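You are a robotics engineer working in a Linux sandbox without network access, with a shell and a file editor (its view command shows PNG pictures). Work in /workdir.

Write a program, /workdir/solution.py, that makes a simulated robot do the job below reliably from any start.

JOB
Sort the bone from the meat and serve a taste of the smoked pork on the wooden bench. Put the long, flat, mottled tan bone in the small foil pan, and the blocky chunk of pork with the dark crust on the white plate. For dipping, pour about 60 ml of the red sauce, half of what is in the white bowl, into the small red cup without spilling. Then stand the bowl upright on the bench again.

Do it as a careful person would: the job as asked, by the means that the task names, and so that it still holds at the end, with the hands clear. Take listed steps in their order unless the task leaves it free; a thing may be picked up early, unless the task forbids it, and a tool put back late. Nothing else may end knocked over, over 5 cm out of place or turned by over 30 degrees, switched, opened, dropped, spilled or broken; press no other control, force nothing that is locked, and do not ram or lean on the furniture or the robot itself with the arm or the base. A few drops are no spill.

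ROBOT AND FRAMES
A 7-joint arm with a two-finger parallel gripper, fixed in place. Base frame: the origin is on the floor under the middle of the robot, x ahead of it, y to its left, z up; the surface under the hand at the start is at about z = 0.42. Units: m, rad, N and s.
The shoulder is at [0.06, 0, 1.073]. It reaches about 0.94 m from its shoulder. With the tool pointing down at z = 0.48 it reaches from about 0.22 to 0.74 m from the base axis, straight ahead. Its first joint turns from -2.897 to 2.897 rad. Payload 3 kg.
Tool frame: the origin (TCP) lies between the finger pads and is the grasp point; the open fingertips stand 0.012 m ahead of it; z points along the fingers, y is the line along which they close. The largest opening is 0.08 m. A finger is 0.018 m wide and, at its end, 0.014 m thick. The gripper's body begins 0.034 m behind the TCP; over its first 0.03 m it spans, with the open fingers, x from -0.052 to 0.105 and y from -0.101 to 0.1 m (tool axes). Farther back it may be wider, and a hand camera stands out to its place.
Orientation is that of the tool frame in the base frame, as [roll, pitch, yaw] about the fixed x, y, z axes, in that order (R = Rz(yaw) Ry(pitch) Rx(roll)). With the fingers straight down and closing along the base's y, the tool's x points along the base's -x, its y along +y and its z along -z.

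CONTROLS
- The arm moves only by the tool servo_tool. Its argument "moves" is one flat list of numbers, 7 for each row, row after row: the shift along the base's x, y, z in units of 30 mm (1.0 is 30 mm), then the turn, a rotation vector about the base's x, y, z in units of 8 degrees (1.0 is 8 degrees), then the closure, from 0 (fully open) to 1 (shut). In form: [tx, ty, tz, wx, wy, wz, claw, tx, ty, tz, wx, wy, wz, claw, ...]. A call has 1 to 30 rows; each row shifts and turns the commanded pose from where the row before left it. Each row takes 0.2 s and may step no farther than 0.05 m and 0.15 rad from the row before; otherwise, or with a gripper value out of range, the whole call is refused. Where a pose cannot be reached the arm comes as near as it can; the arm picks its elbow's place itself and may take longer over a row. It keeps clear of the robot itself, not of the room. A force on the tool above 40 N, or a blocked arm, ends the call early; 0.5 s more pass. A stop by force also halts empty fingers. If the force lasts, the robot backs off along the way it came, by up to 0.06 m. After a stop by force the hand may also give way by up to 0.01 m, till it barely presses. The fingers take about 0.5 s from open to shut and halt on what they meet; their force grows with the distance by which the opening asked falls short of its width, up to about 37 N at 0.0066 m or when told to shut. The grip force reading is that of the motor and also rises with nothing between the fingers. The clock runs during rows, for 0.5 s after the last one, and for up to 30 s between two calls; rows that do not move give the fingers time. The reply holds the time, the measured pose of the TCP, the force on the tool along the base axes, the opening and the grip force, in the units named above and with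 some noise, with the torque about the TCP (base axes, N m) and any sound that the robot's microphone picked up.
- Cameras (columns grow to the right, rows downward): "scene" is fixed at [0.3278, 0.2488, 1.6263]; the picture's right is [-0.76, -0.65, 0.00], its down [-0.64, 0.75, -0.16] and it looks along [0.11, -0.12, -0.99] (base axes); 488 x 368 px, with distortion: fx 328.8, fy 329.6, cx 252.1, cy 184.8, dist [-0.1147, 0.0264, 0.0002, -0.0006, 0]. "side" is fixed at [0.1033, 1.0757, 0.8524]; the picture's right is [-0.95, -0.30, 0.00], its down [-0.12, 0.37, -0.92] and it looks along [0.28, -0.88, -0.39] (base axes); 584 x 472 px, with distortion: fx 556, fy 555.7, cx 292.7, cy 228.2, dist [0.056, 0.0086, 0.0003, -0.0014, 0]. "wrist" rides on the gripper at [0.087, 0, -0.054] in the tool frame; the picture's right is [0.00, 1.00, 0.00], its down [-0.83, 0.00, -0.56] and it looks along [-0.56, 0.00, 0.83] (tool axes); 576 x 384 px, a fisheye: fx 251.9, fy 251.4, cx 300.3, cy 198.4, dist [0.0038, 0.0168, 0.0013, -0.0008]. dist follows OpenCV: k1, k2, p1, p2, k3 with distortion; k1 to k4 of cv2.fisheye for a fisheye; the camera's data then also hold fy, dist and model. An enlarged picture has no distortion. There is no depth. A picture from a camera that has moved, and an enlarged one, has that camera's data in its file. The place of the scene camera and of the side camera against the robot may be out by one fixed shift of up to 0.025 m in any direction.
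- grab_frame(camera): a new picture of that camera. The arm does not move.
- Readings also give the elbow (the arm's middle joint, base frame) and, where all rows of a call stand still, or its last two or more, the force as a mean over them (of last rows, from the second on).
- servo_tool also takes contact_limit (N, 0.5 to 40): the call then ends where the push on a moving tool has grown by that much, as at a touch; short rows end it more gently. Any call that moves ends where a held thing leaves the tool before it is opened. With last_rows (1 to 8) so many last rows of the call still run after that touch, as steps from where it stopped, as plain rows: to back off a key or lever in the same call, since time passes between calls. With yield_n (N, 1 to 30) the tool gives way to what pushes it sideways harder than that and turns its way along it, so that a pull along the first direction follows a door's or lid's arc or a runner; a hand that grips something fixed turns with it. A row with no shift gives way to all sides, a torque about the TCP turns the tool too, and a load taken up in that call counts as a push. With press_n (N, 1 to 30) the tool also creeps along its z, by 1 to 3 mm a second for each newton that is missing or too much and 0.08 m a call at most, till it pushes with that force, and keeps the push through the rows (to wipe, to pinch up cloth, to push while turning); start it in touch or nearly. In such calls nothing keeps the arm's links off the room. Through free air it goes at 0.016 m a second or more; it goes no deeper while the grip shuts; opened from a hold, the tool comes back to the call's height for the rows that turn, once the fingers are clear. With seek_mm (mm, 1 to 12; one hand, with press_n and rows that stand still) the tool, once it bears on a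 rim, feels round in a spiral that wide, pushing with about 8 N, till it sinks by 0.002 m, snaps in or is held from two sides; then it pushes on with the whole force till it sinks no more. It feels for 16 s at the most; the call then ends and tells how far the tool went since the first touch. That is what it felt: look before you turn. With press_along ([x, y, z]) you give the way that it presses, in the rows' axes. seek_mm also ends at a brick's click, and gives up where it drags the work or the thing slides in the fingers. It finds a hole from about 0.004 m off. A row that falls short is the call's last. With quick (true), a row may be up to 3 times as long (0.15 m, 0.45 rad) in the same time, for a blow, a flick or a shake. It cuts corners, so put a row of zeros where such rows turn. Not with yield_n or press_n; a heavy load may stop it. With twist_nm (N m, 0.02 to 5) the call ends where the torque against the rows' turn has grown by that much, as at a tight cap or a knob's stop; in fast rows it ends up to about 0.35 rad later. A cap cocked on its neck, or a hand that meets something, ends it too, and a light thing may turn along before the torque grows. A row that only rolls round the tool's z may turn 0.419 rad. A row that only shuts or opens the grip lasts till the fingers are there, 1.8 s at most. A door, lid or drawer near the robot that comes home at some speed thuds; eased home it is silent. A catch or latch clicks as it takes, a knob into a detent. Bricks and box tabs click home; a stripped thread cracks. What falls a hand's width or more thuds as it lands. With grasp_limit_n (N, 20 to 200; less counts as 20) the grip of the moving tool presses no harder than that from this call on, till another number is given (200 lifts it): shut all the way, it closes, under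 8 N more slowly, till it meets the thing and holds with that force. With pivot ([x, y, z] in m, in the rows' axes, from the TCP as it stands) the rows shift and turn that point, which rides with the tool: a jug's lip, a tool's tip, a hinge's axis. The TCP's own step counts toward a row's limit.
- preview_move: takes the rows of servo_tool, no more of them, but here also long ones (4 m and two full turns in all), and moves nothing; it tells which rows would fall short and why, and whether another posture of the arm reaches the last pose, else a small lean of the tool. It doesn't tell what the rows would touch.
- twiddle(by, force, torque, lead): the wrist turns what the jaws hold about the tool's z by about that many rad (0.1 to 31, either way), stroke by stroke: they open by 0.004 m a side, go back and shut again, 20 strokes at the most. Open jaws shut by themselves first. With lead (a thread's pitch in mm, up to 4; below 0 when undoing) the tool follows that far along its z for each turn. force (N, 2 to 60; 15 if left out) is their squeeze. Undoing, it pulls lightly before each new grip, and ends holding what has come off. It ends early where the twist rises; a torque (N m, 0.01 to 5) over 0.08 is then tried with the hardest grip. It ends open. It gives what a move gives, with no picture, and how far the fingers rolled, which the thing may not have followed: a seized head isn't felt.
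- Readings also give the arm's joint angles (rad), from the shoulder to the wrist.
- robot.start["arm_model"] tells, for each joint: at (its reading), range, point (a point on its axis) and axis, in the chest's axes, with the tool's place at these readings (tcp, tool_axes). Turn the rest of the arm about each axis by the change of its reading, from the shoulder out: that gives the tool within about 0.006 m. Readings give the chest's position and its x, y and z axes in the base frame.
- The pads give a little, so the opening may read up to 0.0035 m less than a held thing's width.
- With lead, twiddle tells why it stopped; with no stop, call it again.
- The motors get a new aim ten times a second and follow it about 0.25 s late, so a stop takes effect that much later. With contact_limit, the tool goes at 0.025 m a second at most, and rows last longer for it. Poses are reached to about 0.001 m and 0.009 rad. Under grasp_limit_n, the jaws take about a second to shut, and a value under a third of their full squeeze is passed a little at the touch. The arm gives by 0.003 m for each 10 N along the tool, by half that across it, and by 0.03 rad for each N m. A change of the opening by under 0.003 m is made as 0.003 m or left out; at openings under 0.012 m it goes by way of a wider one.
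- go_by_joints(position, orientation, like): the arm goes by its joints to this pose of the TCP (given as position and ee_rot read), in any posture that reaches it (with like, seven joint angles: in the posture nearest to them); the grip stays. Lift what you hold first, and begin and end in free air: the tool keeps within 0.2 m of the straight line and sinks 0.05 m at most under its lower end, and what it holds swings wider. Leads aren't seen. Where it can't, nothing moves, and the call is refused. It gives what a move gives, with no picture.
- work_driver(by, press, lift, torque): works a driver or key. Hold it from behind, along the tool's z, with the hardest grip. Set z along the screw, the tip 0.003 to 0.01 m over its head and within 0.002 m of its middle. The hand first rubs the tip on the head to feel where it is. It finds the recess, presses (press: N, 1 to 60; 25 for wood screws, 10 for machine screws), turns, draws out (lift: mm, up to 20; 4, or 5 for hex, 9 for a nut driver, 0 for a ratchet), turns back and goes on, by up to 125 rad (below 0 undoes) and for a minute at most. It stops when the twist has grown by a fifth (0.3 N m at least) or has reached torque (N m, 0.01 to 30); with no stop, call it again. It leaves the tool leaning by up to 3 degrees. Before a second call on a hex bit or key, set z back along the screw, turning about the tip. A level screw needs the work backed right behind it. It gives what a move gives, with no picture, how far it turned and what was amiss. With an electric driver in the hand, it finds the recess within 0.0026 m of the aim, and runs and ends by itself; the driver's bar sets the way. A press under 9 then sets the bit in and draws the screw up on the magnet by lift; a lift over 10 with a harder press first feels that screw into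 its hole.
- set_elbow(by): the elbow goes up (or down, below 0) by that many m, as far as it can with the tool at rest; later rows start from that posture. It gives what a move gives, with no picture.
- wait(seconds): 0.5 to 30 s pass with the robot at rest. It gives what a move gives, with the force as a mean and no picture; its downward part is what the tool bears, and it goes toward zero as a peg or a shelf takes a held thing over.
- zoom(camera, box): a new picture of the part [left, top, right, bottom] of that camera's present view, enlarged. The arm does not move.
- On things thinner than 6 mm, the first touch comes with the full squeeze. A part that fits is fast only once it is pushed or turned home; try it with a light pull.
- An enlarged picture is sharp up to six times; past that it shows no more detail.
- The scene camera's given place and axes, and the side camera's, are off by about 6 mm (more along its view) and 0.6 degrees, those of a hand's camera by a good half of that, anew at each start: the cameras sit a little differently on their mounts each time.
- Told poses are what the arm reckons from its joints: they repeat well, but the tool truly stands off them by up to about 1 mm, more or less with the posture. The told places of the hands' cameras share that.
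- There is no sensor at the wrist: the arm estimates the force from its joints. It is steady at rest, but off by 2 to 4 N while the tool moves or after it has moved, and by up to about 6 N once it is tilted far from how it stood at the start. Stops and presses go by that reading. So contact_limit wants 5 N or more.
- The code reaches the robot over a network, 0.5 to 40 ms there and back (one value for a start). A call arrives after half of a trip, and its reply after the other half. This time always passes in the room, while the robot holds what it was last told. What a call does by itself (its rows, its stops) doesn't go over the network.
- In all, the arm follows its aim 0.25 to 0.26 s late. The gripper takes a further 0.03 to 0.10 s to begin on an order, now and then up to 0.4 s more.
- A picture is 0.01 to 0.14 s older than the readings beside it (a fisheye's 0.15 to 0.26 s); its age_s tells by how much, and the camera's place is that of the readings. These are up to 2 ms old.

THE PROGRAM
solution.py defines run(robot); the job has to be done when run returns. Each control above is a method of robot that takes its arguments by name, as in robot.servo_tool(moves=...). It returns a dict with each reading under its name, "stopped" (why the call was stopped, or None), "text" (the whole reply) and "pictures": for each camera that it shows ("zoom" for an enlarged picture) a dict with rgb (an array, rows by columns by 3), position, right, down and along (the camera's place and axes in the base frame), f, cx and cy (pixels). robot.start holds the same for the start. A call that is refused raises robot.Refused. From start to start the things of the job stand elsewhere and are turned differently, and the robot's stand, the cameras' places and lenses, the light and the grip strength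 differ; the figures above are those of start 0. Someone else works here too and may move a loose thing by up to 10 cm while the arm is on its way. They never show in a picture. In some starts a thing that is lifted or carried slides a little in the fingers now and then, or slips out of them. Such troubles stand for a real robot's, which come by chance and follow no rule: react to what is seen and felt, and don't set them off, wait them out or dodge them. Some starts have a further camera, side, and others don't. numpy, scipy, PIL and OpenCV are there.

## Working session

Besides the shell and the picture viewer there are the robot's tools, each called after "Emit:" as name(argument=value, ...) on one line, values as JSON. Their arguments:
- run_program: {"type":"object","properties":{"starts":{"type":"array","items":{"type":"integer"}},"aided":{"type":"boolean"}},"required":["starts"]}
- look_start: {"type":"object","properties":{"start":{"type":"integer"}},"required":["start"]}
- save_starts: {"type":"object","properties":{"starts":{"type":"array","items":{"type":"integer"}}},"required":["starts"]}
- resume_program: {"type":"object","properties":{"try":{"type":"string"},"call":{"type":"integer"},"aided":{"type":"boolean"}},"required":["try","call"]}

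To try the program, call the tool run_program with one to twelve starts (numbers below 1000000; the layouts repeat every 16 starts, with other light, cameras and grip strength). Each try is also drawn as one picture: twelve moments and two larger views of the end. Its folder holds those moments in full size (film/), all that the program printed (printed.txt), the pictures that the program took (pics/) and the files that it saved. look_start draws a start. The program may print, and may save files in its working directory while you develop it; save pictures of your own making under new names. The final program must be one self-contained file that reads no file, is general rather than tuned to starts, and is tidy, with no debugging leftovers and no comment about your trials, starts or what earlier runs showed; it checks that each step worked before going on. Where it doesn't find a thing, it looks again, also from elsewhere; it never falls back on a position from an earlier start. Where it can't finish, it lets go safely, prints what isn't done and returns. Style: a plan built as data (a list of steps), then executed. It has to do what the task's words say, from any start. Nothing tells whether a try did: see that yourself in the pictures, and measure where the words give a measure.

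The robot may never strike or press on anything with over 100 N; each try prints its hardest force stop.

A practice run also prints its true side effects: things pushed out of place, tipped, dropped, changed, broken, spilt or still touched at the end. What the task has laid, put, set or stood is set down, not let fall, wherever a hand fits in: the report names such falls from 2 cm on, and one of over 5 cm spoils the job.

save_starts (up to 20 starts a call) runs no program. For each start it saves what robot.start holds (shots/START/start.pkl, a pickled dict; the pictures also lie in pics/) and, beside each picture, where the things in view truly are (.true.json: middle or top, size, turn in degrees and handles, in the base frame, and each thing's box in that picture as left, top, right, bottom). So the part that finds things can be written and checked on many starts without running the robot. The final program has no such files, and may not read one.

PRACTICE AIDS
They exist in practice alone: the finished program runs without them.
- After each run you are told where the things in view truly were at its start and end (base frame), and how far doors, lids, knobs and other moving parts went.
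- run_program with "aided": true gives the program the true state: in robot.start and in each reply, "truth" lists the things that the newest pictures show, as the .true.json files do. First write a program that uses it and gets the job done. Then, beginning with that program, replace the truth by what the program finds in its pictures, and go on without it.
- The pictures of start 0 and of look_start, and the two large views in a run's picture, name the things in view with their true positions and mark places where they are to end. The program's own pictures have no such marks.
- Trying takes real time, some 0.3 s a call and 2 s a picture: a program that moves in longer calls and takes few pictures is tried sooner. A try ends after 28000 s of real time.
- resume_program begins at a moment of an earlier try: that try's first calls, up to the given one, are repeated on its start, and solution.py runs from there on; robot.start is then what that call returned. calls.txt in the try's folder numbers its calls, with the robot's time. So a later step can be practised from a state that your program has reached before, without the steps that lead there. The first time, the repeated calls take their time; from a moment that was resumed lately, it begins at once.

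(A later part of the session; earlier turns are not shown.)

```bash
cd /workdir && cat src/c_arm.py src/d_planning.py
```

```text
# ---------------------------------------------------------------- the arm

def blend(start, goal, share):
    """A pose on the way from one to the other, which turns about the vertical and keeps away from the robot's column."""
    swing = heading_of(goal) - heading_of(start)
    lean = (frame(0, -swing).R * goal.R * start.R.inv()).as_rotvec()
    p = start.p + share * (goal.p - start.p)
    return Pose(polar(azimuth(p), max(extent(p), min(extent(start.p), extent(goal.p), 0.36)), p[2]),
                frame(0, share * swing).R * Rotation.from_rotvec(share * lean) * start.R)


def between(start, goal, step, turn):
    """Poses that ease from one to the other, no farther apart than the step and the turn."""
    marks = [blend(start, goal, share) for share in np.linspace(0, 1, 21)]
    rows = max(max(np.linalg.norm(b.p - a.p) / step, (b.R * a.R.inv()).magnitude() / turn) for a, b in zip(marks, marks[1:]))
    return [blend(start, goal, s * s * (3 - 2 * s)) for s in np.linspace(0, 1, int(30 * rows) + 2)[1:]]


class Arm:
    def __init__(self, robot):
        self.robot, self.state, self.claw = robot, robot.start, 0.0
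        self.pace, self.blocked = BRISK, []  # blocked: places where the arm came too near its stand

    @property
    def pose(self):
        return Pose(np.array(self.state["position"]), Rotation.from_euler("xyz", self.state["ee_rot"]))

    @property
    def gap(self):
        return self.state["finger_gap"]

    def rows(self, poses):
        rows = []
        for last, pose in zip([self.pose] + poses, poses):
            rows += [*((pose.p - last.p) / 0.03), *((pose.R * last.R.inv()).as_rotvec() / np.radians(8)), self.claw]
        return [float(value) for value in rows]

    def reaches(self, poses):
        if any(np.linalg.norm(pose.p - place) < 0.06 for pose in poses for place in self.blocked):
            return False
        path = [p for a, b in zip([self.pose] + poses, poses) for p in between(a, b, 0.45, 1.4)]
        path = path if len(path) <= 30 else poses
        try:
            return "would fall short" not in self.robot.preview_move(moves=self.rows(path))
        except self.robot.Refused:
            return False

    def follow(self, poses, **options):
        """Runs through the poses and tells whether that was stopped."""
        for first in range(0, len(poses), 30):
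            part = poses[first:first + 30]
            self.state = self.robot.servo_tool(moves=self.rows(part), **options)
            if self.state["stopped"]:
                return True
            if np.linalg.norm(self.pose.p - part[-1].p) > 0.012 or (self.pose.R * part[-1].R.inv()).magnitude() > 0.08:
                raise Trouble("the arm fell short of a pose")
        return False

    def move(self, *goals):
        path = [p for a, b in zip((self.pose,) + goals, goals) for p in between(a, b, *self.pace)]
        if self.follow(path + path[-1:]):
            why, here = self.state["stopped"], self.pose
            if "robot's body" in why:
                self.blocked.append(here.p)
                self.follow(between(here, Pose(here.p + 0.03 * toward(azimuth(here.p)), here.R), *self.pace))
            raise Trouble("a move was " + why.split(";")[0])

    def touch(self, goal, force, step=0.003):
        """Feels its way straight to the goal and tells whether it met something."""
        start = self.pose
        count = int(np.linalg.norm(goal.p - start.p) / step + 2)
        turn = (goal.R * start.R.inv()).as_rotvec()
        return self.follow([Pose(start.p + s * (goal.p - start.p), Rotation.from_rotvec(s * turn) * start.R)
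                            for s in np.linspace(0, 1, count + 1)[1:]], contact_limit=force)

    def fingers(self, opening, rows=3):
        """Takes the fingers to an opening over a number of rows; where their tips catch, they go on a little higher."""
        for attempt in range(3):
            claws = 1 - np.clip(np.linspace(self.gap, np.clip(opening, 0, OPEN), rows + 1), 0, OPEN) / OPEN
            if attempt:
                self.claw = float(claws[0])
                self.follow([raised(self.pose, self.pose.p[2] + 0.0008)])
            self.claw = float(claws[-1])
            self.state = self.robot.servo_tool(moves=[v for c in [*claws[1:], self.claw] for v in [0.0] * 6 + [float(c)]])
            if not self.state["stopped"]:
                return

    def rest(self, seconds):
        self.state = self.robot.wait(seconds=seconds)


# ---------------------------------------------------------------- choosing poses

def slack(pose):
    """Roughly the reach that is left at a low pose, where the shoulder's joint limit holds the elbow up."""
    elbow = SHOULDER + 0.299 * toward(azimuth(pose.p)) - 0.131 * UP
    along = pose.R.apply(UP)
    arm = elbow - pose.p + 0.207 * along
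    height = (arm * along).sum(-1)
    return 0.388 - np.hypot(height, np.sqrt((arm * arm).sum(-1) - height ** 2) - 0.088)


def wrist_room(pose):
    """How far the arm's wrist stays from the robot's stand."""
    flange = backed(pose, 0.207).p
    wrist = flange - 0.088 * toward(azimuth(flange))
    return np.linalg.norm(np.maximum(np.abs(wrist) - STAND, 0), axis=-1)


def strain(pose):
    """A cost for a wrist that is turned far round or drawn close to the stand."""
    twist = np.abs(heading_of(pose) - azimuth(pose.p))
    return (np.interp(twist, [0, 1.75, 2.5, np.pi], [0, 0.0035, 0.01, 0.2])
            + np.interp(wrist_room(pose), [0.05, 0.09, 0.11, 0.14], [0.3, 0.03, 0.004, 0.0]))


def hand_points(opening):
    """Points on the underside of the fingers, the hand's body and its camera."""
    slabs = [([-0.03, -0.101], [0.03, 0.101], -0.034), ([-0.052, -0.025], [0.105, 0.025], -0.034)]
    slabs += [(low[:2], high[:2], high[2]) for low, high in hand_boxes(opening)[1:]]
    return np.array([(x, y, z) for low, high, z in slabs
                     for x, y in product(*(np.linspace(a, b, int((b - a) / 0.022) + 2) for a, b in zip(low, high)))])


def thing_points(name):
    """Points on the underside of a thing, in its own frame."""
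    if name == "bowl":
        return np.concatenate([circle(Rim(z * UP, UP), r, np.linspace(0, 2 * np.pi, 24, endpoint=False))
                               for z, r in zip(*BOWL_OUTSIDE)])
    along = np.linspace(-1, 1, 5) * (0.064 if name == "bone" else 0.025)
    return np.array([(u, side * (bone_width(u) / 2 - 0.003 if name == "bone" else 0.025), 0.0)
                     for u in along for side in (-1, 1)])


def crowding(things, points):
    """A cost that grows as the points come near the things; it is prohibitive where they meet."""
    cost = 0.0
    for margin, price in ((0.0, 1.0), (0.004, 0.03), (0.008, 0.015), (0.012, 0.008), (0.018, 0.004), (0.026, 0.002)):
        top = surface(things, points, margin)
        cost = cost + price * ((top > BENCH) & (points[..., 2] < top + 0.001 + 0.3 * margin)).any(-1)
    return cost


def lift_needed(things, points, margin):
    return (surface(things, points, margin) - points[..., 2]).max(-1)


def ranked(poses, cost):
    """The cheapest of the poses as (cost, pose), best first."""
    return [(cost[k], Pose(poses.p[k], poses.R[int(k)])) for k in np.argsort(cost)[:30] if cost[k] < 0.5]


def cheapest_first(entries):
    return [entry[1:] for entry in sorted(entries, key=lambda entry: entry[0]) if entry[0] < 0.5]


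def options(*choices):
    return np.array(list(product(*choices))).T


def hover(pose, lowest):
    """The pose, raised until the point that hangs the given way under the TCP clears everything."""
    return raised(pose, max(OVERHEAD + lowest, pose.p[2] + 0.03))


def grasps(thing, others, now, misses):
    """Poses in which to take the bone across its width or the pork by two faces, as (cost, pose), best first."""
    if thing.name == "bone":  # its edge is thin, so the fingertips go down to the bench, lowest at its wide side
        turn, along, roll, pitch = options((0, np.pi), np.arange(-0.04, 0.041, 0.01), (-0.04, 0, 0.04), np.linspace(-0.2, 0.3, 6))
        depth = FINGERTIP * np.cos(pitch) + 0.042 * np.abs(roll) + 0.009 * np.abs(np.sin(pitch))
        cost = 0.15 * np.abs(along - (0.01, -0.01, 0.025)[misses % 3]) + 0.8 * np.abs(roll)
        cost += 0.04 * np.maximum(-pitch * np.cos(turn), 0) + 0.03 * np.maximum(-pitch, 0)
    else:
        turn, depth, roll, pitch = options(np.arange(4) * np.pi / 2, (0.03, 0.037), (-0.1, 0, 0.1), (-0.24, -0.12, 0, 0.12, 0.24))
        along, cost = 0 * turn, 0.5 * (depth - 0.03)
    p = at(thing.xy, thing.base) + along[:, None] * toward(thing.yaw) + depth[:, None] * UP
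    poses = Pose(p, pointing_down(thing.yaw + turn) * Rotation.from_rotvec(np.stack([roll, pitch, 0 * roll], 1)))
    give = 0.005 if thing.base > BENCH else 0.0  # in a dish the hand may touch its floor
    cost += crowding(others, carried(poses, hand_points(OPENING[thing.name])) + give * UP) + strain(poses)
    cost += 0.08 * np.abs(roll) + 0.03 * np.abs(pitch) + 3 * np.maximum(0.003 - slack(poses), 0)
    return ranked(poses, cost + 0.001 * np.abs(heading_of(poses) - heading_of(now)))


def taken(thing, pose, gap):
    """The thing as a load, drawn to the middle between fingers that have shut at the pose."""
    grip = compose(inverse(pose), frame(at(thing.xy, thing.base), thing.yaw))
    return Load(thing.name, Pose(grip.p * [1, 0, 1], grip.R), pose, gap)


def placings(load, dish, others, now):
    """Poses in which the load lies in the dish, or hangs as little over it as can be, as (cost, pose), best first."""
    shifts = np.arange(-0.04, 0.041, 0.01)
    turn, x, y, lean = options(np.radians(np.arange(-140, 141, 10 if load.name == "bone" else 35)), shifts, shifts,
                               (0, 0.08, 0.16) if load.name == "bone" else (0, 0.05))
    outward = azimuth(dish.xy)
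    yaw = outward + turn - heading_of(inverse(load.grip))
    lying = frame(at(dish.xy, BENCH) + np.stack([x, y, 0 * x], 1), yaw)
    lying = Pose(lying.p, tipped(outward, -lean) * lying.R)
    poses, body = compose(lying, inverse(load.grip)), carried(lying, thing_points(load.name))
    hand = carried(poses, hand_points(load.gap + RELEASE))
    rests = lift_needed([dish], body, 0.0)
    lift = np.max([rests, lift_needed([dish] + others, hand, 0.005) + 0.003, -slack(poses) / 0.72], 0)
    cost = lift + np.maximum(lift - rests - 0.012, 0) + lift_needed([dish], body, 0.005) + 0.08 * np.hypot(x, y)
    cost += 0.02 * lean + strain(poses) + 0.001 * np.abs(heading_of(poses) - heading_of(now))
    return ranked(Pose(poses.p + lift[:, None] * UP, poses.R), cost)


def food_grasps(thing, dish, others, now, misses):
    """The grasps, best first by how well the thing can then be laid in the dish."""
    found = []
    for cost, pose in grasps(thing, others + [dish], now, misses):
        ways = placings(taken(thing, pose, 0.045), dish, others, pose)
        found.append((cost + (ways[0][0] if ways else 0.3), pose))
    return [pose for pose, in cheapest_first(found)]


def detour(start, goal, things):
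    """Poses on the way, set aside so that a load that slips would land among the things and not in the sauce."""
    marks = [blend(start, goal, share) for share in np.linspace(0, 1, 5)]
    sideways = np.cross(UP, goal.p - start.p)
    if np.linalg.norm(sideways) < 0.1:
        return []
    offsets = options([0.0], *[np.arange(-0.2, 0.201, 0.025)] * 3, [0.0]).T
    corners = np.array([mark.p for mark in marks]) + offsets[..., None] * sideways / np.linalg.norm(sideways)
    legs = np.diff(corners, axis=1)
    points = corners[:, :-1, None] + np.linspace(0.05, 0.95, 10)[:, None] * legs[:, :, None]
    ring = toward(np.linspace(0, 2 * np.pi, 12, endpoint=False))[:, :2]
    patches = [thing.xy + RADIUS.get(thing.name, 0.07) * ring for thing in things] + [start.p[:2] + 0.05 * ring]
    sides = ConvexHull(np.concatenate(patches)).equations
    outside = (points[..., :2] @ sides[:, :2].T + sides[:, 2]).max(-1)
    risk = ramp(outside, -0.05, 0.0) + 5 * np.maximum(outside, 0) + 3 * ramp(np.abs(extent(points) - 0.5), 0.2, 0.23)
    risk += sum(ramp(distance_from(thing, points), 0.055, 0.015) for thing in things if thing.name in BRIM)
    best = np.argmin((np.linalg.norm(legs, axis=-1) * (0.1 + risk.mean(-1))).sum(-1))
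    return [Pose(corners[best, k], marks[k].R) for k in (1, 2, 3)]


def bowl_grip(side):
    """The bowl's pose in the tool frame when its wall is pinched across from the pouring lip, which lies along its x."""
    R = tipped(0.0, -BOWL_FLARE) * pointing_down(side * np.pi / 2)
    return inverse(Pose(np.array([0.0015 - RADIUS["bowl"], 0.0, HEIGHT["bowl"]]) + 0.016 * R.apply(UP), R))


def pouring(grip, cup, bearing, tilt):
    """The tool's pose for the bowl tilted toward the bearing, with its lip as low over the cup as it safely goes."""
    R = tipped(bearing, tilt) * frame(0, bearing).R
    lip = at(cup.xy, cup.base + HEIGHT["cup"]) - 0.012 * toward(bearing)
    bowl = Pose(lip - R.apply([RADIUS["bowl"], 0.0, HEIGHT["bowl"]]), R)
    lift = lift_needed([cup], carried(bowl, thing_points("bowl")), 0.008) + 0.008
    return compose(Pose(bowl.p + lift * UP, R), inverse(grip))


def bearings(grip, place):
    """Bearings of the bowl's lip for which the hand faces away from the robot, as near to that as may be first."""
    return azimuth(place) - heading_of(inverse(grip)) + np.radians([0, 20, -20, 40, -40, 60, -60, 80, -80, 100, -100])


def pour_ways(grip, cup, others):
    """Bearings to pour along, as (cost, bearing), best first."""
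    ways = []
    for bearing in bearings(grip, cup.xy):
        poses = [pouring(grip, cup, bearing, np.radians(tilt)) for tilt in (0, 22, 35, 50)]
        points = np.concatenate([carried(compose(pose, grip), thing_points("bowl")) for pose in poses])
        ways.append((crowding(others, points) + max(strain(pose) for pose in poses), bearing))
    return sorted(way for way in ways if way[0] < 0.5)


def bowl_grasps(bowl, cup, others, now):
    """Poses in which to pinch the bowl's wall, best first."""
    found = []
    for grip in (bowl_grip(1), bowl_grip(-1)):
        ways = pour_ways(grip, cup, others)
        for bearing in bearings(grip, bowl.xy) if ways else ():
            pose = compose(frame(at(bowl.xy, bowl.base), bearing), inverse(grip))
            cost = crowding(others + [cup], carried(pose, hand_points(OPENING["bowl"]))) + strain(pose) + ways[0][0]
            found.append((cost + 0.001 * abs(heading_of(pose) - heading_of(now)), pose, grip))
    return cheapest_first(found)
```

```bash
cd /workdir && cat src/e_steps.py
```

```text
# ---------------------------------------------------------------- looking

class Job:
    """What the robot knows of the bench, and what it holds."""

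    def __init__(self, robot):
        self.robot, self.arm = robot, Arm(robot)
        self.things, self.load = {}, None
        self.white, self.mount = bench_colour([robot.start["pictures"]["wrist"]]), np.zeros(3)
        self.misses, self.false_alarms = 0, 0  # grasps that failed; times that the cup only seemed to have moved
        self.fill = None  # ml in the bowl at first
        self.tilted, self.served = 0.0, 0.0  # the bowl's greatest tilt so far, and the ml in the cup

    def others(self, *names):
        """The things on the bench but for those named and the one that is held."""
        held = self.load.name if self.load else None
        return [thing for name, thing in self.things.items() if name not in names and name != held]

    def held_rim(self):
        bowl = compose(self.arm.pose, self.load.grip)
        return Rim(bowl.p + bowl.R.apply(HEIGHT["bowl"] * UP), bowl.R.apply(UP))

    def view(self, picture):
        boxes, bowl = list(hand_boxes(self.arm.gap)), None
        if self.load and self.load.name == "bowl":
            bowl = self.held_rim()
        elif self.load:
            points = thing_points(self.load.name)
            for piece in (points[k:k + 4] for k in range(0, len(points) - 2, 2)):
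                corners = carried(self.load.grip, np.concatenate([piece, piece + HEIGHT[self.load.name] * UP]))
                boxes.append((corners.min(0) - 0.003, corners.max(0) + 0.003))
        return View(picture, self.white, self.mount, self.arm.pose, boxes, bowl)

    def glance(self):
        return self.view(self.robot.grab_frame(camera="wrist")["pictures"]["wrist"])

    def close_up(self, view, name):
        """An enlarged picture of a vessel, from where the view was taken."""
        ring = circle(rim_of(self.things[name]), RADIUS[name] + 0.02, np.linspace(0, 2 * np.pi, 24))
        column, row, _ = view.project(ring)
        rows, columns = view.data["rgb"].shape[:2]
        box = np.clip([column.min(), row.min(), column.max(), row.max()], 0, [columns, rows] * 2)
        return self.view(self.robot.zoom(camera="wrist", box=[int(edge) for edge in box])["pictures"]["zoom"])

    def note(self, thing):
        """Takes a sighting if it is a sure one, or a fair one that confirms the last, and tells whether it was."""
        confirms = thing.name in self.things and unmoved(self.things[thing.name], thing, 0.006)
        if thing.score < SURE[thing.name] * (0.5 if confirms else 1.0):
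            return False
        dishes = [dish for dish in self.others(thing.name) if dish.name in HOLLOW and thing.name in DISH]
        self.things[thing.name] = thing._replace(base=float(surface(dishes, at(thing.xy, BENCH), 0.0)))
        return True

    def spot(self, name, view, reach=0.12):
        known = self.things[name]
        return self.note(locate(name, [view], known.xy, (reach, reach), known.base))


def survey(job, *names):
    """Searches the whole bench for the things, from ever more places."""
    missing, views = list(names or SURE), []
    job.arm.move(raised(job.arm.pose, max(job.arm.pose.p[2], 0.6)))
    for sweep in SWEEPS:
        for degrees, radius, z in sweep:
            job.arm.move(Pose(polar(np.radians(degrees), radius, z), pointing_down(np.radians(degrees))))
            views.append(job.glance())
        if not job.things:
            job.white = bench_colour([view.data for view in views])
        for view in views:
            view.white = job.white
        missing = [name for name in missing if not job.note(locate(name, views[-len(sweep):], (0.45, 0.0), (0.4, 0.7)))]
        if not missing:
            return
    raise Trouble("not found: " + ", ".join(missing))


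def vantage(job, name, turn=0.0, z=0.61):
    """A pose from which the wrist camera has the thing in full view, and which keeps a held bowl upright."""
    place = job.things[name].xy
    R = pointing_down(azimuth(place) + turn)
    if job.load and job.load.name == "bowl":
        grip = inverse(job.load.grip)
        R = frame(0, azimuth(place) + turn - heading_of(grip)).R * grip.R
    return Pose(polar(azimuth(place), np.clip(extent(place), 0.33, 0.68), z), R)


def look(job, name, turn=0.0):
    """Looks at a thing from above, following it if it has moved. Gives the view, or None if it isn't there."""
    for _ in range(3):
        before, now = job.things[name], job.arm.pose
        job.arm.move(raised(now, max(now.p[2], 0.56)), vantage(job, name, turn))
        view = job.glance()
        if not job.spot(name, view):
            break
        if np.linalg.norm(job.things[name].xy - before.xy) < 0.03:
            return view
    return None


def inspect(job, name):
    """Looks for a thing from several sides and, with an empty hand, all over the bench. Gives the view."""
    now = job.arm.pose
    first = np.clip(heading_of(now) - azimuth(now.p), -1.0, 1.0) if job.load else 0.0
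    for turn in (first, first + 0.7, first - 0.7):
        if name not in job.things or turn < first and not job.load:
            survey(job, name)
        view = look(job, name, turn)
        if view:
            return view
    raise Trouble(f"the {name} is not to be seen")


def look_around(job, name, reach):
    """Looks at a thing and at all that stands within the reach of its middle."""
    inspect(job, name)
    neighbours = [thing.name for thing in job.others(name) if distance_from(thing, job.things[name].xy) < reach]
    for neighbour in neighbours:
        look(job, neighbour)


def measure_rim(job, name, view):
    """A vessel's rim in an enlarged picture, with that picture; no rim where it doesn't fit well."""
    close = job.close_up(view, name)
    fit, rim = fit_rim(close, name, rim_of(job.things[name]), [0.003, 0.003, 0.005])
    return (rim if fit > 0.45 else None), close


def calibrate(job):
    """Finds how the wrist camera sits on its mount, from where the cup's rim appears as the hand turns."""
    for _ in range(2):
        inspect(job, "cup")
        equations, centres = [], []
        for turn, z in ((0.0, 0.61), (-0.9, 0.58), (0.9, 0.58)):
            job.arm.move(vantage(job, "cup", turn, z))
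            view = job.glance()
            rim = measure_rim(job, "cup", view)[0] if job.spot("cup", view, 0.02) else None
            if rim is not None:
                equations.append(np.hstack([-view.axes, np.eye(3)[:, :2]]))
                centres.append(rim.centre - rim_of(job.things["cup"]).centre * UP)
        if len(centres) == 3:
            equations, centres = np.vstack(equations), np.concatenate(centres)
            solution = np.linalg.lstsq(equations, centres, rcond=None)[0]
            if np.abs(equations @ solution - centres).max() < 0.003 and np.linalg.norm(solution[:3]) < 0.02:
                job.mount = solution[:3]
                return


def sauce_seen(job, name):
    """The ml in the bowl or the cup as it stands on the bench; None if no level shows from any side."""
    view = inspect(job, name)
    for turn in (0.9, -0.9, None):
        rim, close = measure_rim(job, name, view) if view else (None, None)
        ml = sauce_in(close, name, rim) if rim else None
        if ml is not None or turn is None:
            return ml
        view = look(job, name, turn)


def unmoved(before, after, tolerance):
    period = {"bone": 2 * np.pi, "pan": np.pi, "pork": np.pi / 2}.get(before.name, 1e-9)
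    return np.linalg.norm(after.xy - before.xy) < tolerance and abs(wrap(after.yaw - before.yaw, period)) < 25 * tolerance


def approach(job, name, plan):
    """Goes to wait over a thing until two looks show it where it was planned for. The plan gives (way there, ...)."""
    for attempt in range(6):
        planned, chosen = job.things[name], plan()
        job.arm.move(*chosen[0])
        for reach in (0.12, 0.03):
            if not job.spot(name, job.glance(), reach):
                inspect(job, name)
                break
            if not unmoved(planned, job.things[name], 0.004 + 0.001 * attempt):
                break
        else:
            return chosen[1:]
    raise Trouble(f"the {name} is not where it was at each look")


# ---------------------------------------------------------------- handling

def way_to(job, pose):
    """Up, across and down to a pose; food is carried round the bowl and the cup."""
    now = job.arm.pose
    way = [raised(now, pose.p[2])] if now.p[2] < pose.p[2] - 0.004 else []
    if job.load:
        way += detour(way[0] if way else now, pose, job.others())
    return way + [pose]


def first_in_reach(job, choices, what):
    """The first of the choices (way there, poses that follow, ...) that the arm can go through."""
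    for way, after, *rest in choices:
        if job.arm.reaches(way + after):
            return (way, *after, *rest)
    raise Trouble(f"no way to {what} is clear and in reach")


def has_moved(job, name):
    """Whether the thing shows clearly better at another place than where it is thought to be."""
    known, views = job.things[name], [job.glance()]
    here = search(name, views, known.xy, (0.006, 0.006), 0.002, [known.yaw], known.base)
    best = locate(name, views, known.xy, (0.1, 0.1), known.base)
    return not unmoved(known, best, 0.012) and best.score > 1.4 * here.score and job.note(best)


def seize(job, name, grasp, widths):
    """Goes down to the grasp and shuts the fingers, if the thing is still there."""
    arm, start, opening = job.arm, job.arm.pose, job.arm.gap
    try:
        met = arm.touch(backed(grasp, 0.003), 8)
        if met or has_moved(job, name):
            raise Trouble(f"the hand met something on its way to the {name}" if met else f"the {name} has moved")
        arm.touch(grasp, 5, 0.0007)
        height = arm.pose.p[2]
        arm.fingers(0.0, 6)
        if not widths[0] < arm.gap < widths[1] or arm.pose.p[2] > height + 0.005:
            arm.fingers(opening)
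            raise Trouble(f"the fingers did not close on the {name}")
    except Trouble:
        job.misses += 1
        arm.move(start)
        raise


def still_held(job):
    if job.arm.gap < SHUT:
        name, job.load, job.misses = job.load.name, None, job.misses + 1
        job.things[name] = job.things[name]._replace(xy=job.arm.pose.p[:2], base=BENCH)
        raise Trouble(f"the {name} slipped out of the fingers")


def pick_up(job, name):
    arm, dish = job.arm, DISH[name]
    look_around(job, name, 0.125)

    def plan():
        poses = food_grasps(job.things[name], job.things[dish], job.others(name, dish), arm.pose, job.misses)
        return first_in_reach(job, ((way_to(job, hover(pose, FINGERTIP)), [pose]) for pose in poses), f"take the {name}")

    grasp, = approach(job, name, plan)
    arm.fingers(OPENING[name], 1)
    seize(job, name, grasp, (0.018, 0.066))
    job.load, arm.pace = taken(job.things[name], arm.pose, arm.gap), STEADY
    arm.move(hover(arm.pose, job.load.grip.p[2]))
    still_held(job)


def release(job):
    """Opens the fingers a little, eases them back and opens them wider, so that they take nothing along."""
    arm, pose = job.arm, job.arm.pose
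    arm.fingers(arm.gap + RELEASE, 6)
    job.load, arm.pace = None, GENTLE
    arm.move(backed(pose, 0.022))
    arm.fingers(arm.gap + 2 * RELEASE)
    arm.pace = BRISK
    arm.move(backed(pose, 0.032), backed(pose, max(OVERHEAD + 0.02 - pose.p[2], 0.05)))


def lower(job, pose, beyond):
    """Lowers the load until it rests, a little beyond the pose if need be and possible. Gives the height left over."""
    deeper = raised(pose, pose.p[2] - beyond)
    job.arm.touch(deeper if job.arm.reaches([deeper]) else pose, 6)
    still_held(job)
    return job.arm.pose.p[2] - pose.p[2]


def put_down(job, name):
    arm, load, dish = job.arm, job.load, DISH[name]

    def lookout(pose):
        """Where the dish's end under the camera shows past the load."""
        p = at(job.things[dish].xy, hover(pose, load.grip.p[2]).p[2] + 0.012) - 0.03 * toward(heading_of(pose))
        return Pose(polar(azimuth(p), min(extent(p), 0.67), p[2]), pose.R)

    def plan():
        still_held(job)
        poses = placings(load, job.things[dish], job.others(dish), arm.pose)
        return first_in_reach(job, ((way_to(job, lookout(pose)), [pose]) for _, pose in poses), f"put the {name} down")

    for _ in range(4):
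        pose, = approach(job, dish, plan)
        above = hover(pose, load.grip.p[2])
        arm.move(above)
        if not has_moved(job, dish) and lower(job, pose, 0.003) < 0.018:
            lying = compose(arm.pose, load.grip)
            release(job)
            job.note(job.things[name]._replace(xy=lying.p[:2]))
            return
        arm.move(above)
    raise Trouble(f"the way into the {dish} is not clear")


def lies_in_dish(job, name):
    dish = DISH[name]
    view = inspect(job, dish)
    if not job.spot(name, view):
        inspect(job, name)
    if distance_from(job.things[dish], job.things[name].xy) > -0.035:
        raise Trouble(f"the {name} lies beside the middle of the {dish}")


def feel_bowl(job):
    """Measures how the bowl sits in the fingers, and gives the view that was taken for it."""
    still_held(job)
    view, tool = job.glance(), job.arm.pose
    bare = View(view.data, job.white, job.mount, tool, hand_boxes(job.arm.gap))
    fit, rim = 0.0, job.held_rim()
    for width in (2.5, 5.0, 9.0, 3.5):
        trial = fit_rim(bare, "bowl", rim, width * PLAY[0], width * PLAY[1], tool)
        if trial[0] > max(fit, 0.42):
            fit, rim = trial
    lip = rim.centre - tool.p
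    lip -= (lip @ rim.axis) * rim.axis
    lip /= np.linalg.norm(lip)
    R = Rotation.from_matrix(np.stack([lip, np.cross(rim.axis, lip), rim.axis], 1))
    job.load = job.load._replace(grip=compose(inverse(tool), Pose(section(rim, "bowl", 0.0).centre, R)))
    return job.view(view.data)


def upright(job, foot, bearing=None):
    """The tool's pose for the held bowl upright on a point, with its lip toward the bearing or as it is now."""
    lip = compose(job.arm.pose, job.load.grip).R.apply([1.0, 0.0, 0.0])
    return compose(frame(foot, np.arctan2(lip[1], lip[0]) if bearing is None else bearing), inverse(job.load.grip))


def take_bowl(job):
    arm = job.arm
    look_around(job, "cup", 0.17)
    if job.fill is None:
        job.fill = sauce_seen(job, "bowl") or 2 * MEASURE
    else:
        inspect(job, "bowl")
    arm.fingers(OPENING["bowl"], 1)

    def plan():
        ways = bowl_grasps(job.things["bowl"], job.things["cup"], job.others("bowl", "cup"), arm.pose)
        return first_in_reach(job, ((way_to(job, backed(pose, 0.052)), [pose], grip) for pose, grip in ways), "take the bowl")

    grasp, grip = approach(job, "bowl", plan)
    seize(job, "bowl", grasp, (SHUT, 0.012))
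    job.load, arm.pace = Load("bowl", grip, arm.pose, arm.gap), GENTLE
    foot = at(job.things["bowl"].xy, BENCH + 0.025)
    arm.move(upright(job, foot))
    feel_bowl(job)
    arm.move(level_overhead(job))


def firmly_held(job):
    """Like feel_bowl, but the fingers must still cover enough of the bowl's wall."""
    view, grip = feel_bowl(job), job.load.grip
    if FINGERTIP - carried(grip, np.array([[-RADIUS["bowl"], 0.0, HEIGHT["bowl"]]]))[0, 2] < HOLD:
        raise Trouble("the bowl is sliding out of the fingers")
    return view


def kept(job):
    """The ml that the bowl should still hold, going by how far it has been tilted."""
    return min(job.fill, bowl_keeps(job.tilted))


def lacking(job):
    """The ml still to be served of the measure asked for, which is to be half of the bowl."""
    return (MEASURE + job.fill / 2) / 2 - job.served


def read_cup(job):
    """Looks at the cup and reads its level, as far as that agrees with the bowl's tilt."""
    if not job.tilted:
        inspect(job, "cup")
        return
    expected, seen = job.fill - kept(job), sauce_seen(job, "cup")
    job.served = expected if seen is None else float(np.clip(seen, expected - 25, expected + 25))


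def cup_under_lip(job, view):
    """Whether the cup's rim shows past the bowl where it should; less is asked each time that it had not moved after all."""
    rim = rim_of(job.things["cup"])
    fit, seen = fit_rim(view, "cup", rim, [0.002, 0.002, 0.0005])
    miss = np.linalg.norm(seen.centre[:2] - rim.centre[:2])
    return fit > 0.38 - 0.12 * job.false_alarms and miss < 0.01 + 0.005 * job.false_alarms


def tip(job, last):
    """Tilts the bowl over the cup to the given angle, lets it drain and tilts it back. Tells whether the cup stayed under it."""
    arm, first = job.arm, tilt_keeping(kept(job)) - TILT_STEP
    safe = tilt_keeping(job.fill) - np.radians(8)

    def pose(bearing, tilt):
        return pouring(job.load.grip, job.things["cup"], bearing, tilt)

    def choices():
        for _, bearing in pour_ways(job.load.grip, job.things["cup"], job.others("cup")):
            foot = compose(pose(bearing, safe), job.load.grip).p
            yield [level_overhead(job), upright(job, at(foot, OVERHEAD), bearing)], [pose(bearing, safe), pose(bearing, last + 0.05)], bearing

    firmly_held(job)
    way, *_, bearing = first_in_reach(job, choices(), "pour")
    arm.move(*way)
    try:
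        for tilt in (safe, first):
            firmly_held(job)
            arm.move(pose(bearing, tilt))
        for tilt in [*np.linspace(first, last, int((last - first) / TILT_STEP) + 2)[1:], last]:
            if not cup_under_lip(job, firmly_held(job)):
                return False
            job.tilted = max(job.tilted, tilt)
            arm.move(pose(bearing, tilt))
        arm.rest(DRAIN)
        return True
    finally:
        if job.load:
            arm.move(pose(bearing, safe))
            arm.move(level_overhead(job))


def pour(job):
    """Pours in rounds, each for most of what the cup still lacks, and looks at the cup between them."""
    read_cup(job)
    for _ in range(7):
        if lacking(job) < 4:
            return
        cup = job.things["cup"]
        stayed = tip(job, tilt_keeping(kept(job) - min(2 + lacking(job), 11 + 0.5 * lacking(job))))
        read_cup(job)
        job.false_alarms += not stayed and unmoved(cup, job.things["cup"], 0.005)
    raise Trouble("too little sauce comes out")


def level_overhead(job):
    """The tool's pose for the held bowl upright and clear of everything, over where it is now."""
    foot = compose(job.arm.pose, job.load.grip).p
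    return upright(job, at(foot, max(foot[2], OVERHEAD)))


def stand_bowl(job):
    """Stands the bowl where it was taken from, or on the nearest free spot."""
    arm, home = job.arm, job.things["bowl"]
    arm.move(level_overhead(job))
    x, y = options(*[np.arange(-0.12, 0.121, 0.02)] * 2)
    feet = at(home.xy, BENCH) + np.stack([x, y, 0 * x], 1)
    cost = crowding(job.others(), feet[:, None] + thing_points("bowl")) + 0.5 * np.hypot(x, y)
    turn = heading_of(job.load.home) - heading_of(inverse(job.load.grip))
    for _ in range(4):
        foot = feet[np.argmin(cost)]
        cost += np.linalg.norm(feet - foot, axis=1) < 0.035
        arm.move(upright(job, at(foot, OVERHEAD), turn))
        feel_bowl(job)
        arm.move(upright(job, at(foot, OVERHEAD)))
        if lower(job, upright(job, foot), 0.006) < 0.007:
            job.things["bowl"] = home._replace(xy=foot[:2])
            release(job)
            return
        arm.move(level_overhead(job))
    raise Trouble("the bowl finds no free spot")


def sauce_served(job):
    """Checks that the bowl stands upright on the bench and that the cup holds its measure."""
    if sauce_seen(job, "bowl") is None:
        raise Trouble("the bowl is not seen to stand with sauce in it")
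    read_cup(job)
    print(f"About {job.served:.0f} ml of sauce are in the cup.")
    if lacking(job) > 10:
        raise Trouble("the cup holds too little")


def clear_away(job):
    pose = job.arm.pose
    job.arm.move(raised(pose, max(pose.p[2], 0.7)))


def put_back(job):
    """Sets down what is held, where it was taken from."""
    still_held(job)
    if job.load.name == "bowl":
        stand_bowl(job)
    else:
        job.arm.move(*way_to(job, hover(job.load.home, job.load.grip.p[2])))
        lower(job, job.load.home, 0.002)
        release(job)


def let_go(job):
    job.arm.rest(0.5)
    for _ in range(TRIES):
        if not job.load:
            job.arm.pace = BRISK
            return
        try:
            put_back(job)
        except (Trouble, job.robot.Refused) as trouble:
            print(f"While letting go: {trouble}.")


# ---------------------------------------------------------------- the plan

PLAN = [
    ("find the things", [(survey,), (calibrate,)]),
    ("put the bone in the foil pan", [(pick_up, "bone"), (put_down, "bone"), (lies_in_dish, "bone")]),
    ("put the pork on the plate", [(pick_up, "pork"), (put_down, "pork"), (lies_in_dish, "pork")]),
    ("pour the sauce and stand the bowl", [(take_bowl,), (pour,), (stand_bowl,), (sauce_served,)]),
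    ("take the hand clear", [(clear_away,)]),
]


def carry_out(job, title, actions):
    """Tries a step until its checks pass, letting go after each trouble, and tells whether they did."""
    for _ in range(TRIES):
        if job.load:
            break
        try:
            for action, *arguments in actions:
                action(job, *arguments)
            return True
        except (Trouble, job.robot.Refused) as trouble:
            print(f"Trying to {title}: {trouble}.")
            let_go(job)
    return False


def run(robot):
    job = Job(robot)
    undone = [title for title, actions in PLAN if not carry_out(job, title, actions)]
    print("Not done: " + "; ".join(undone) + "." if undone else "The job is done.")
```

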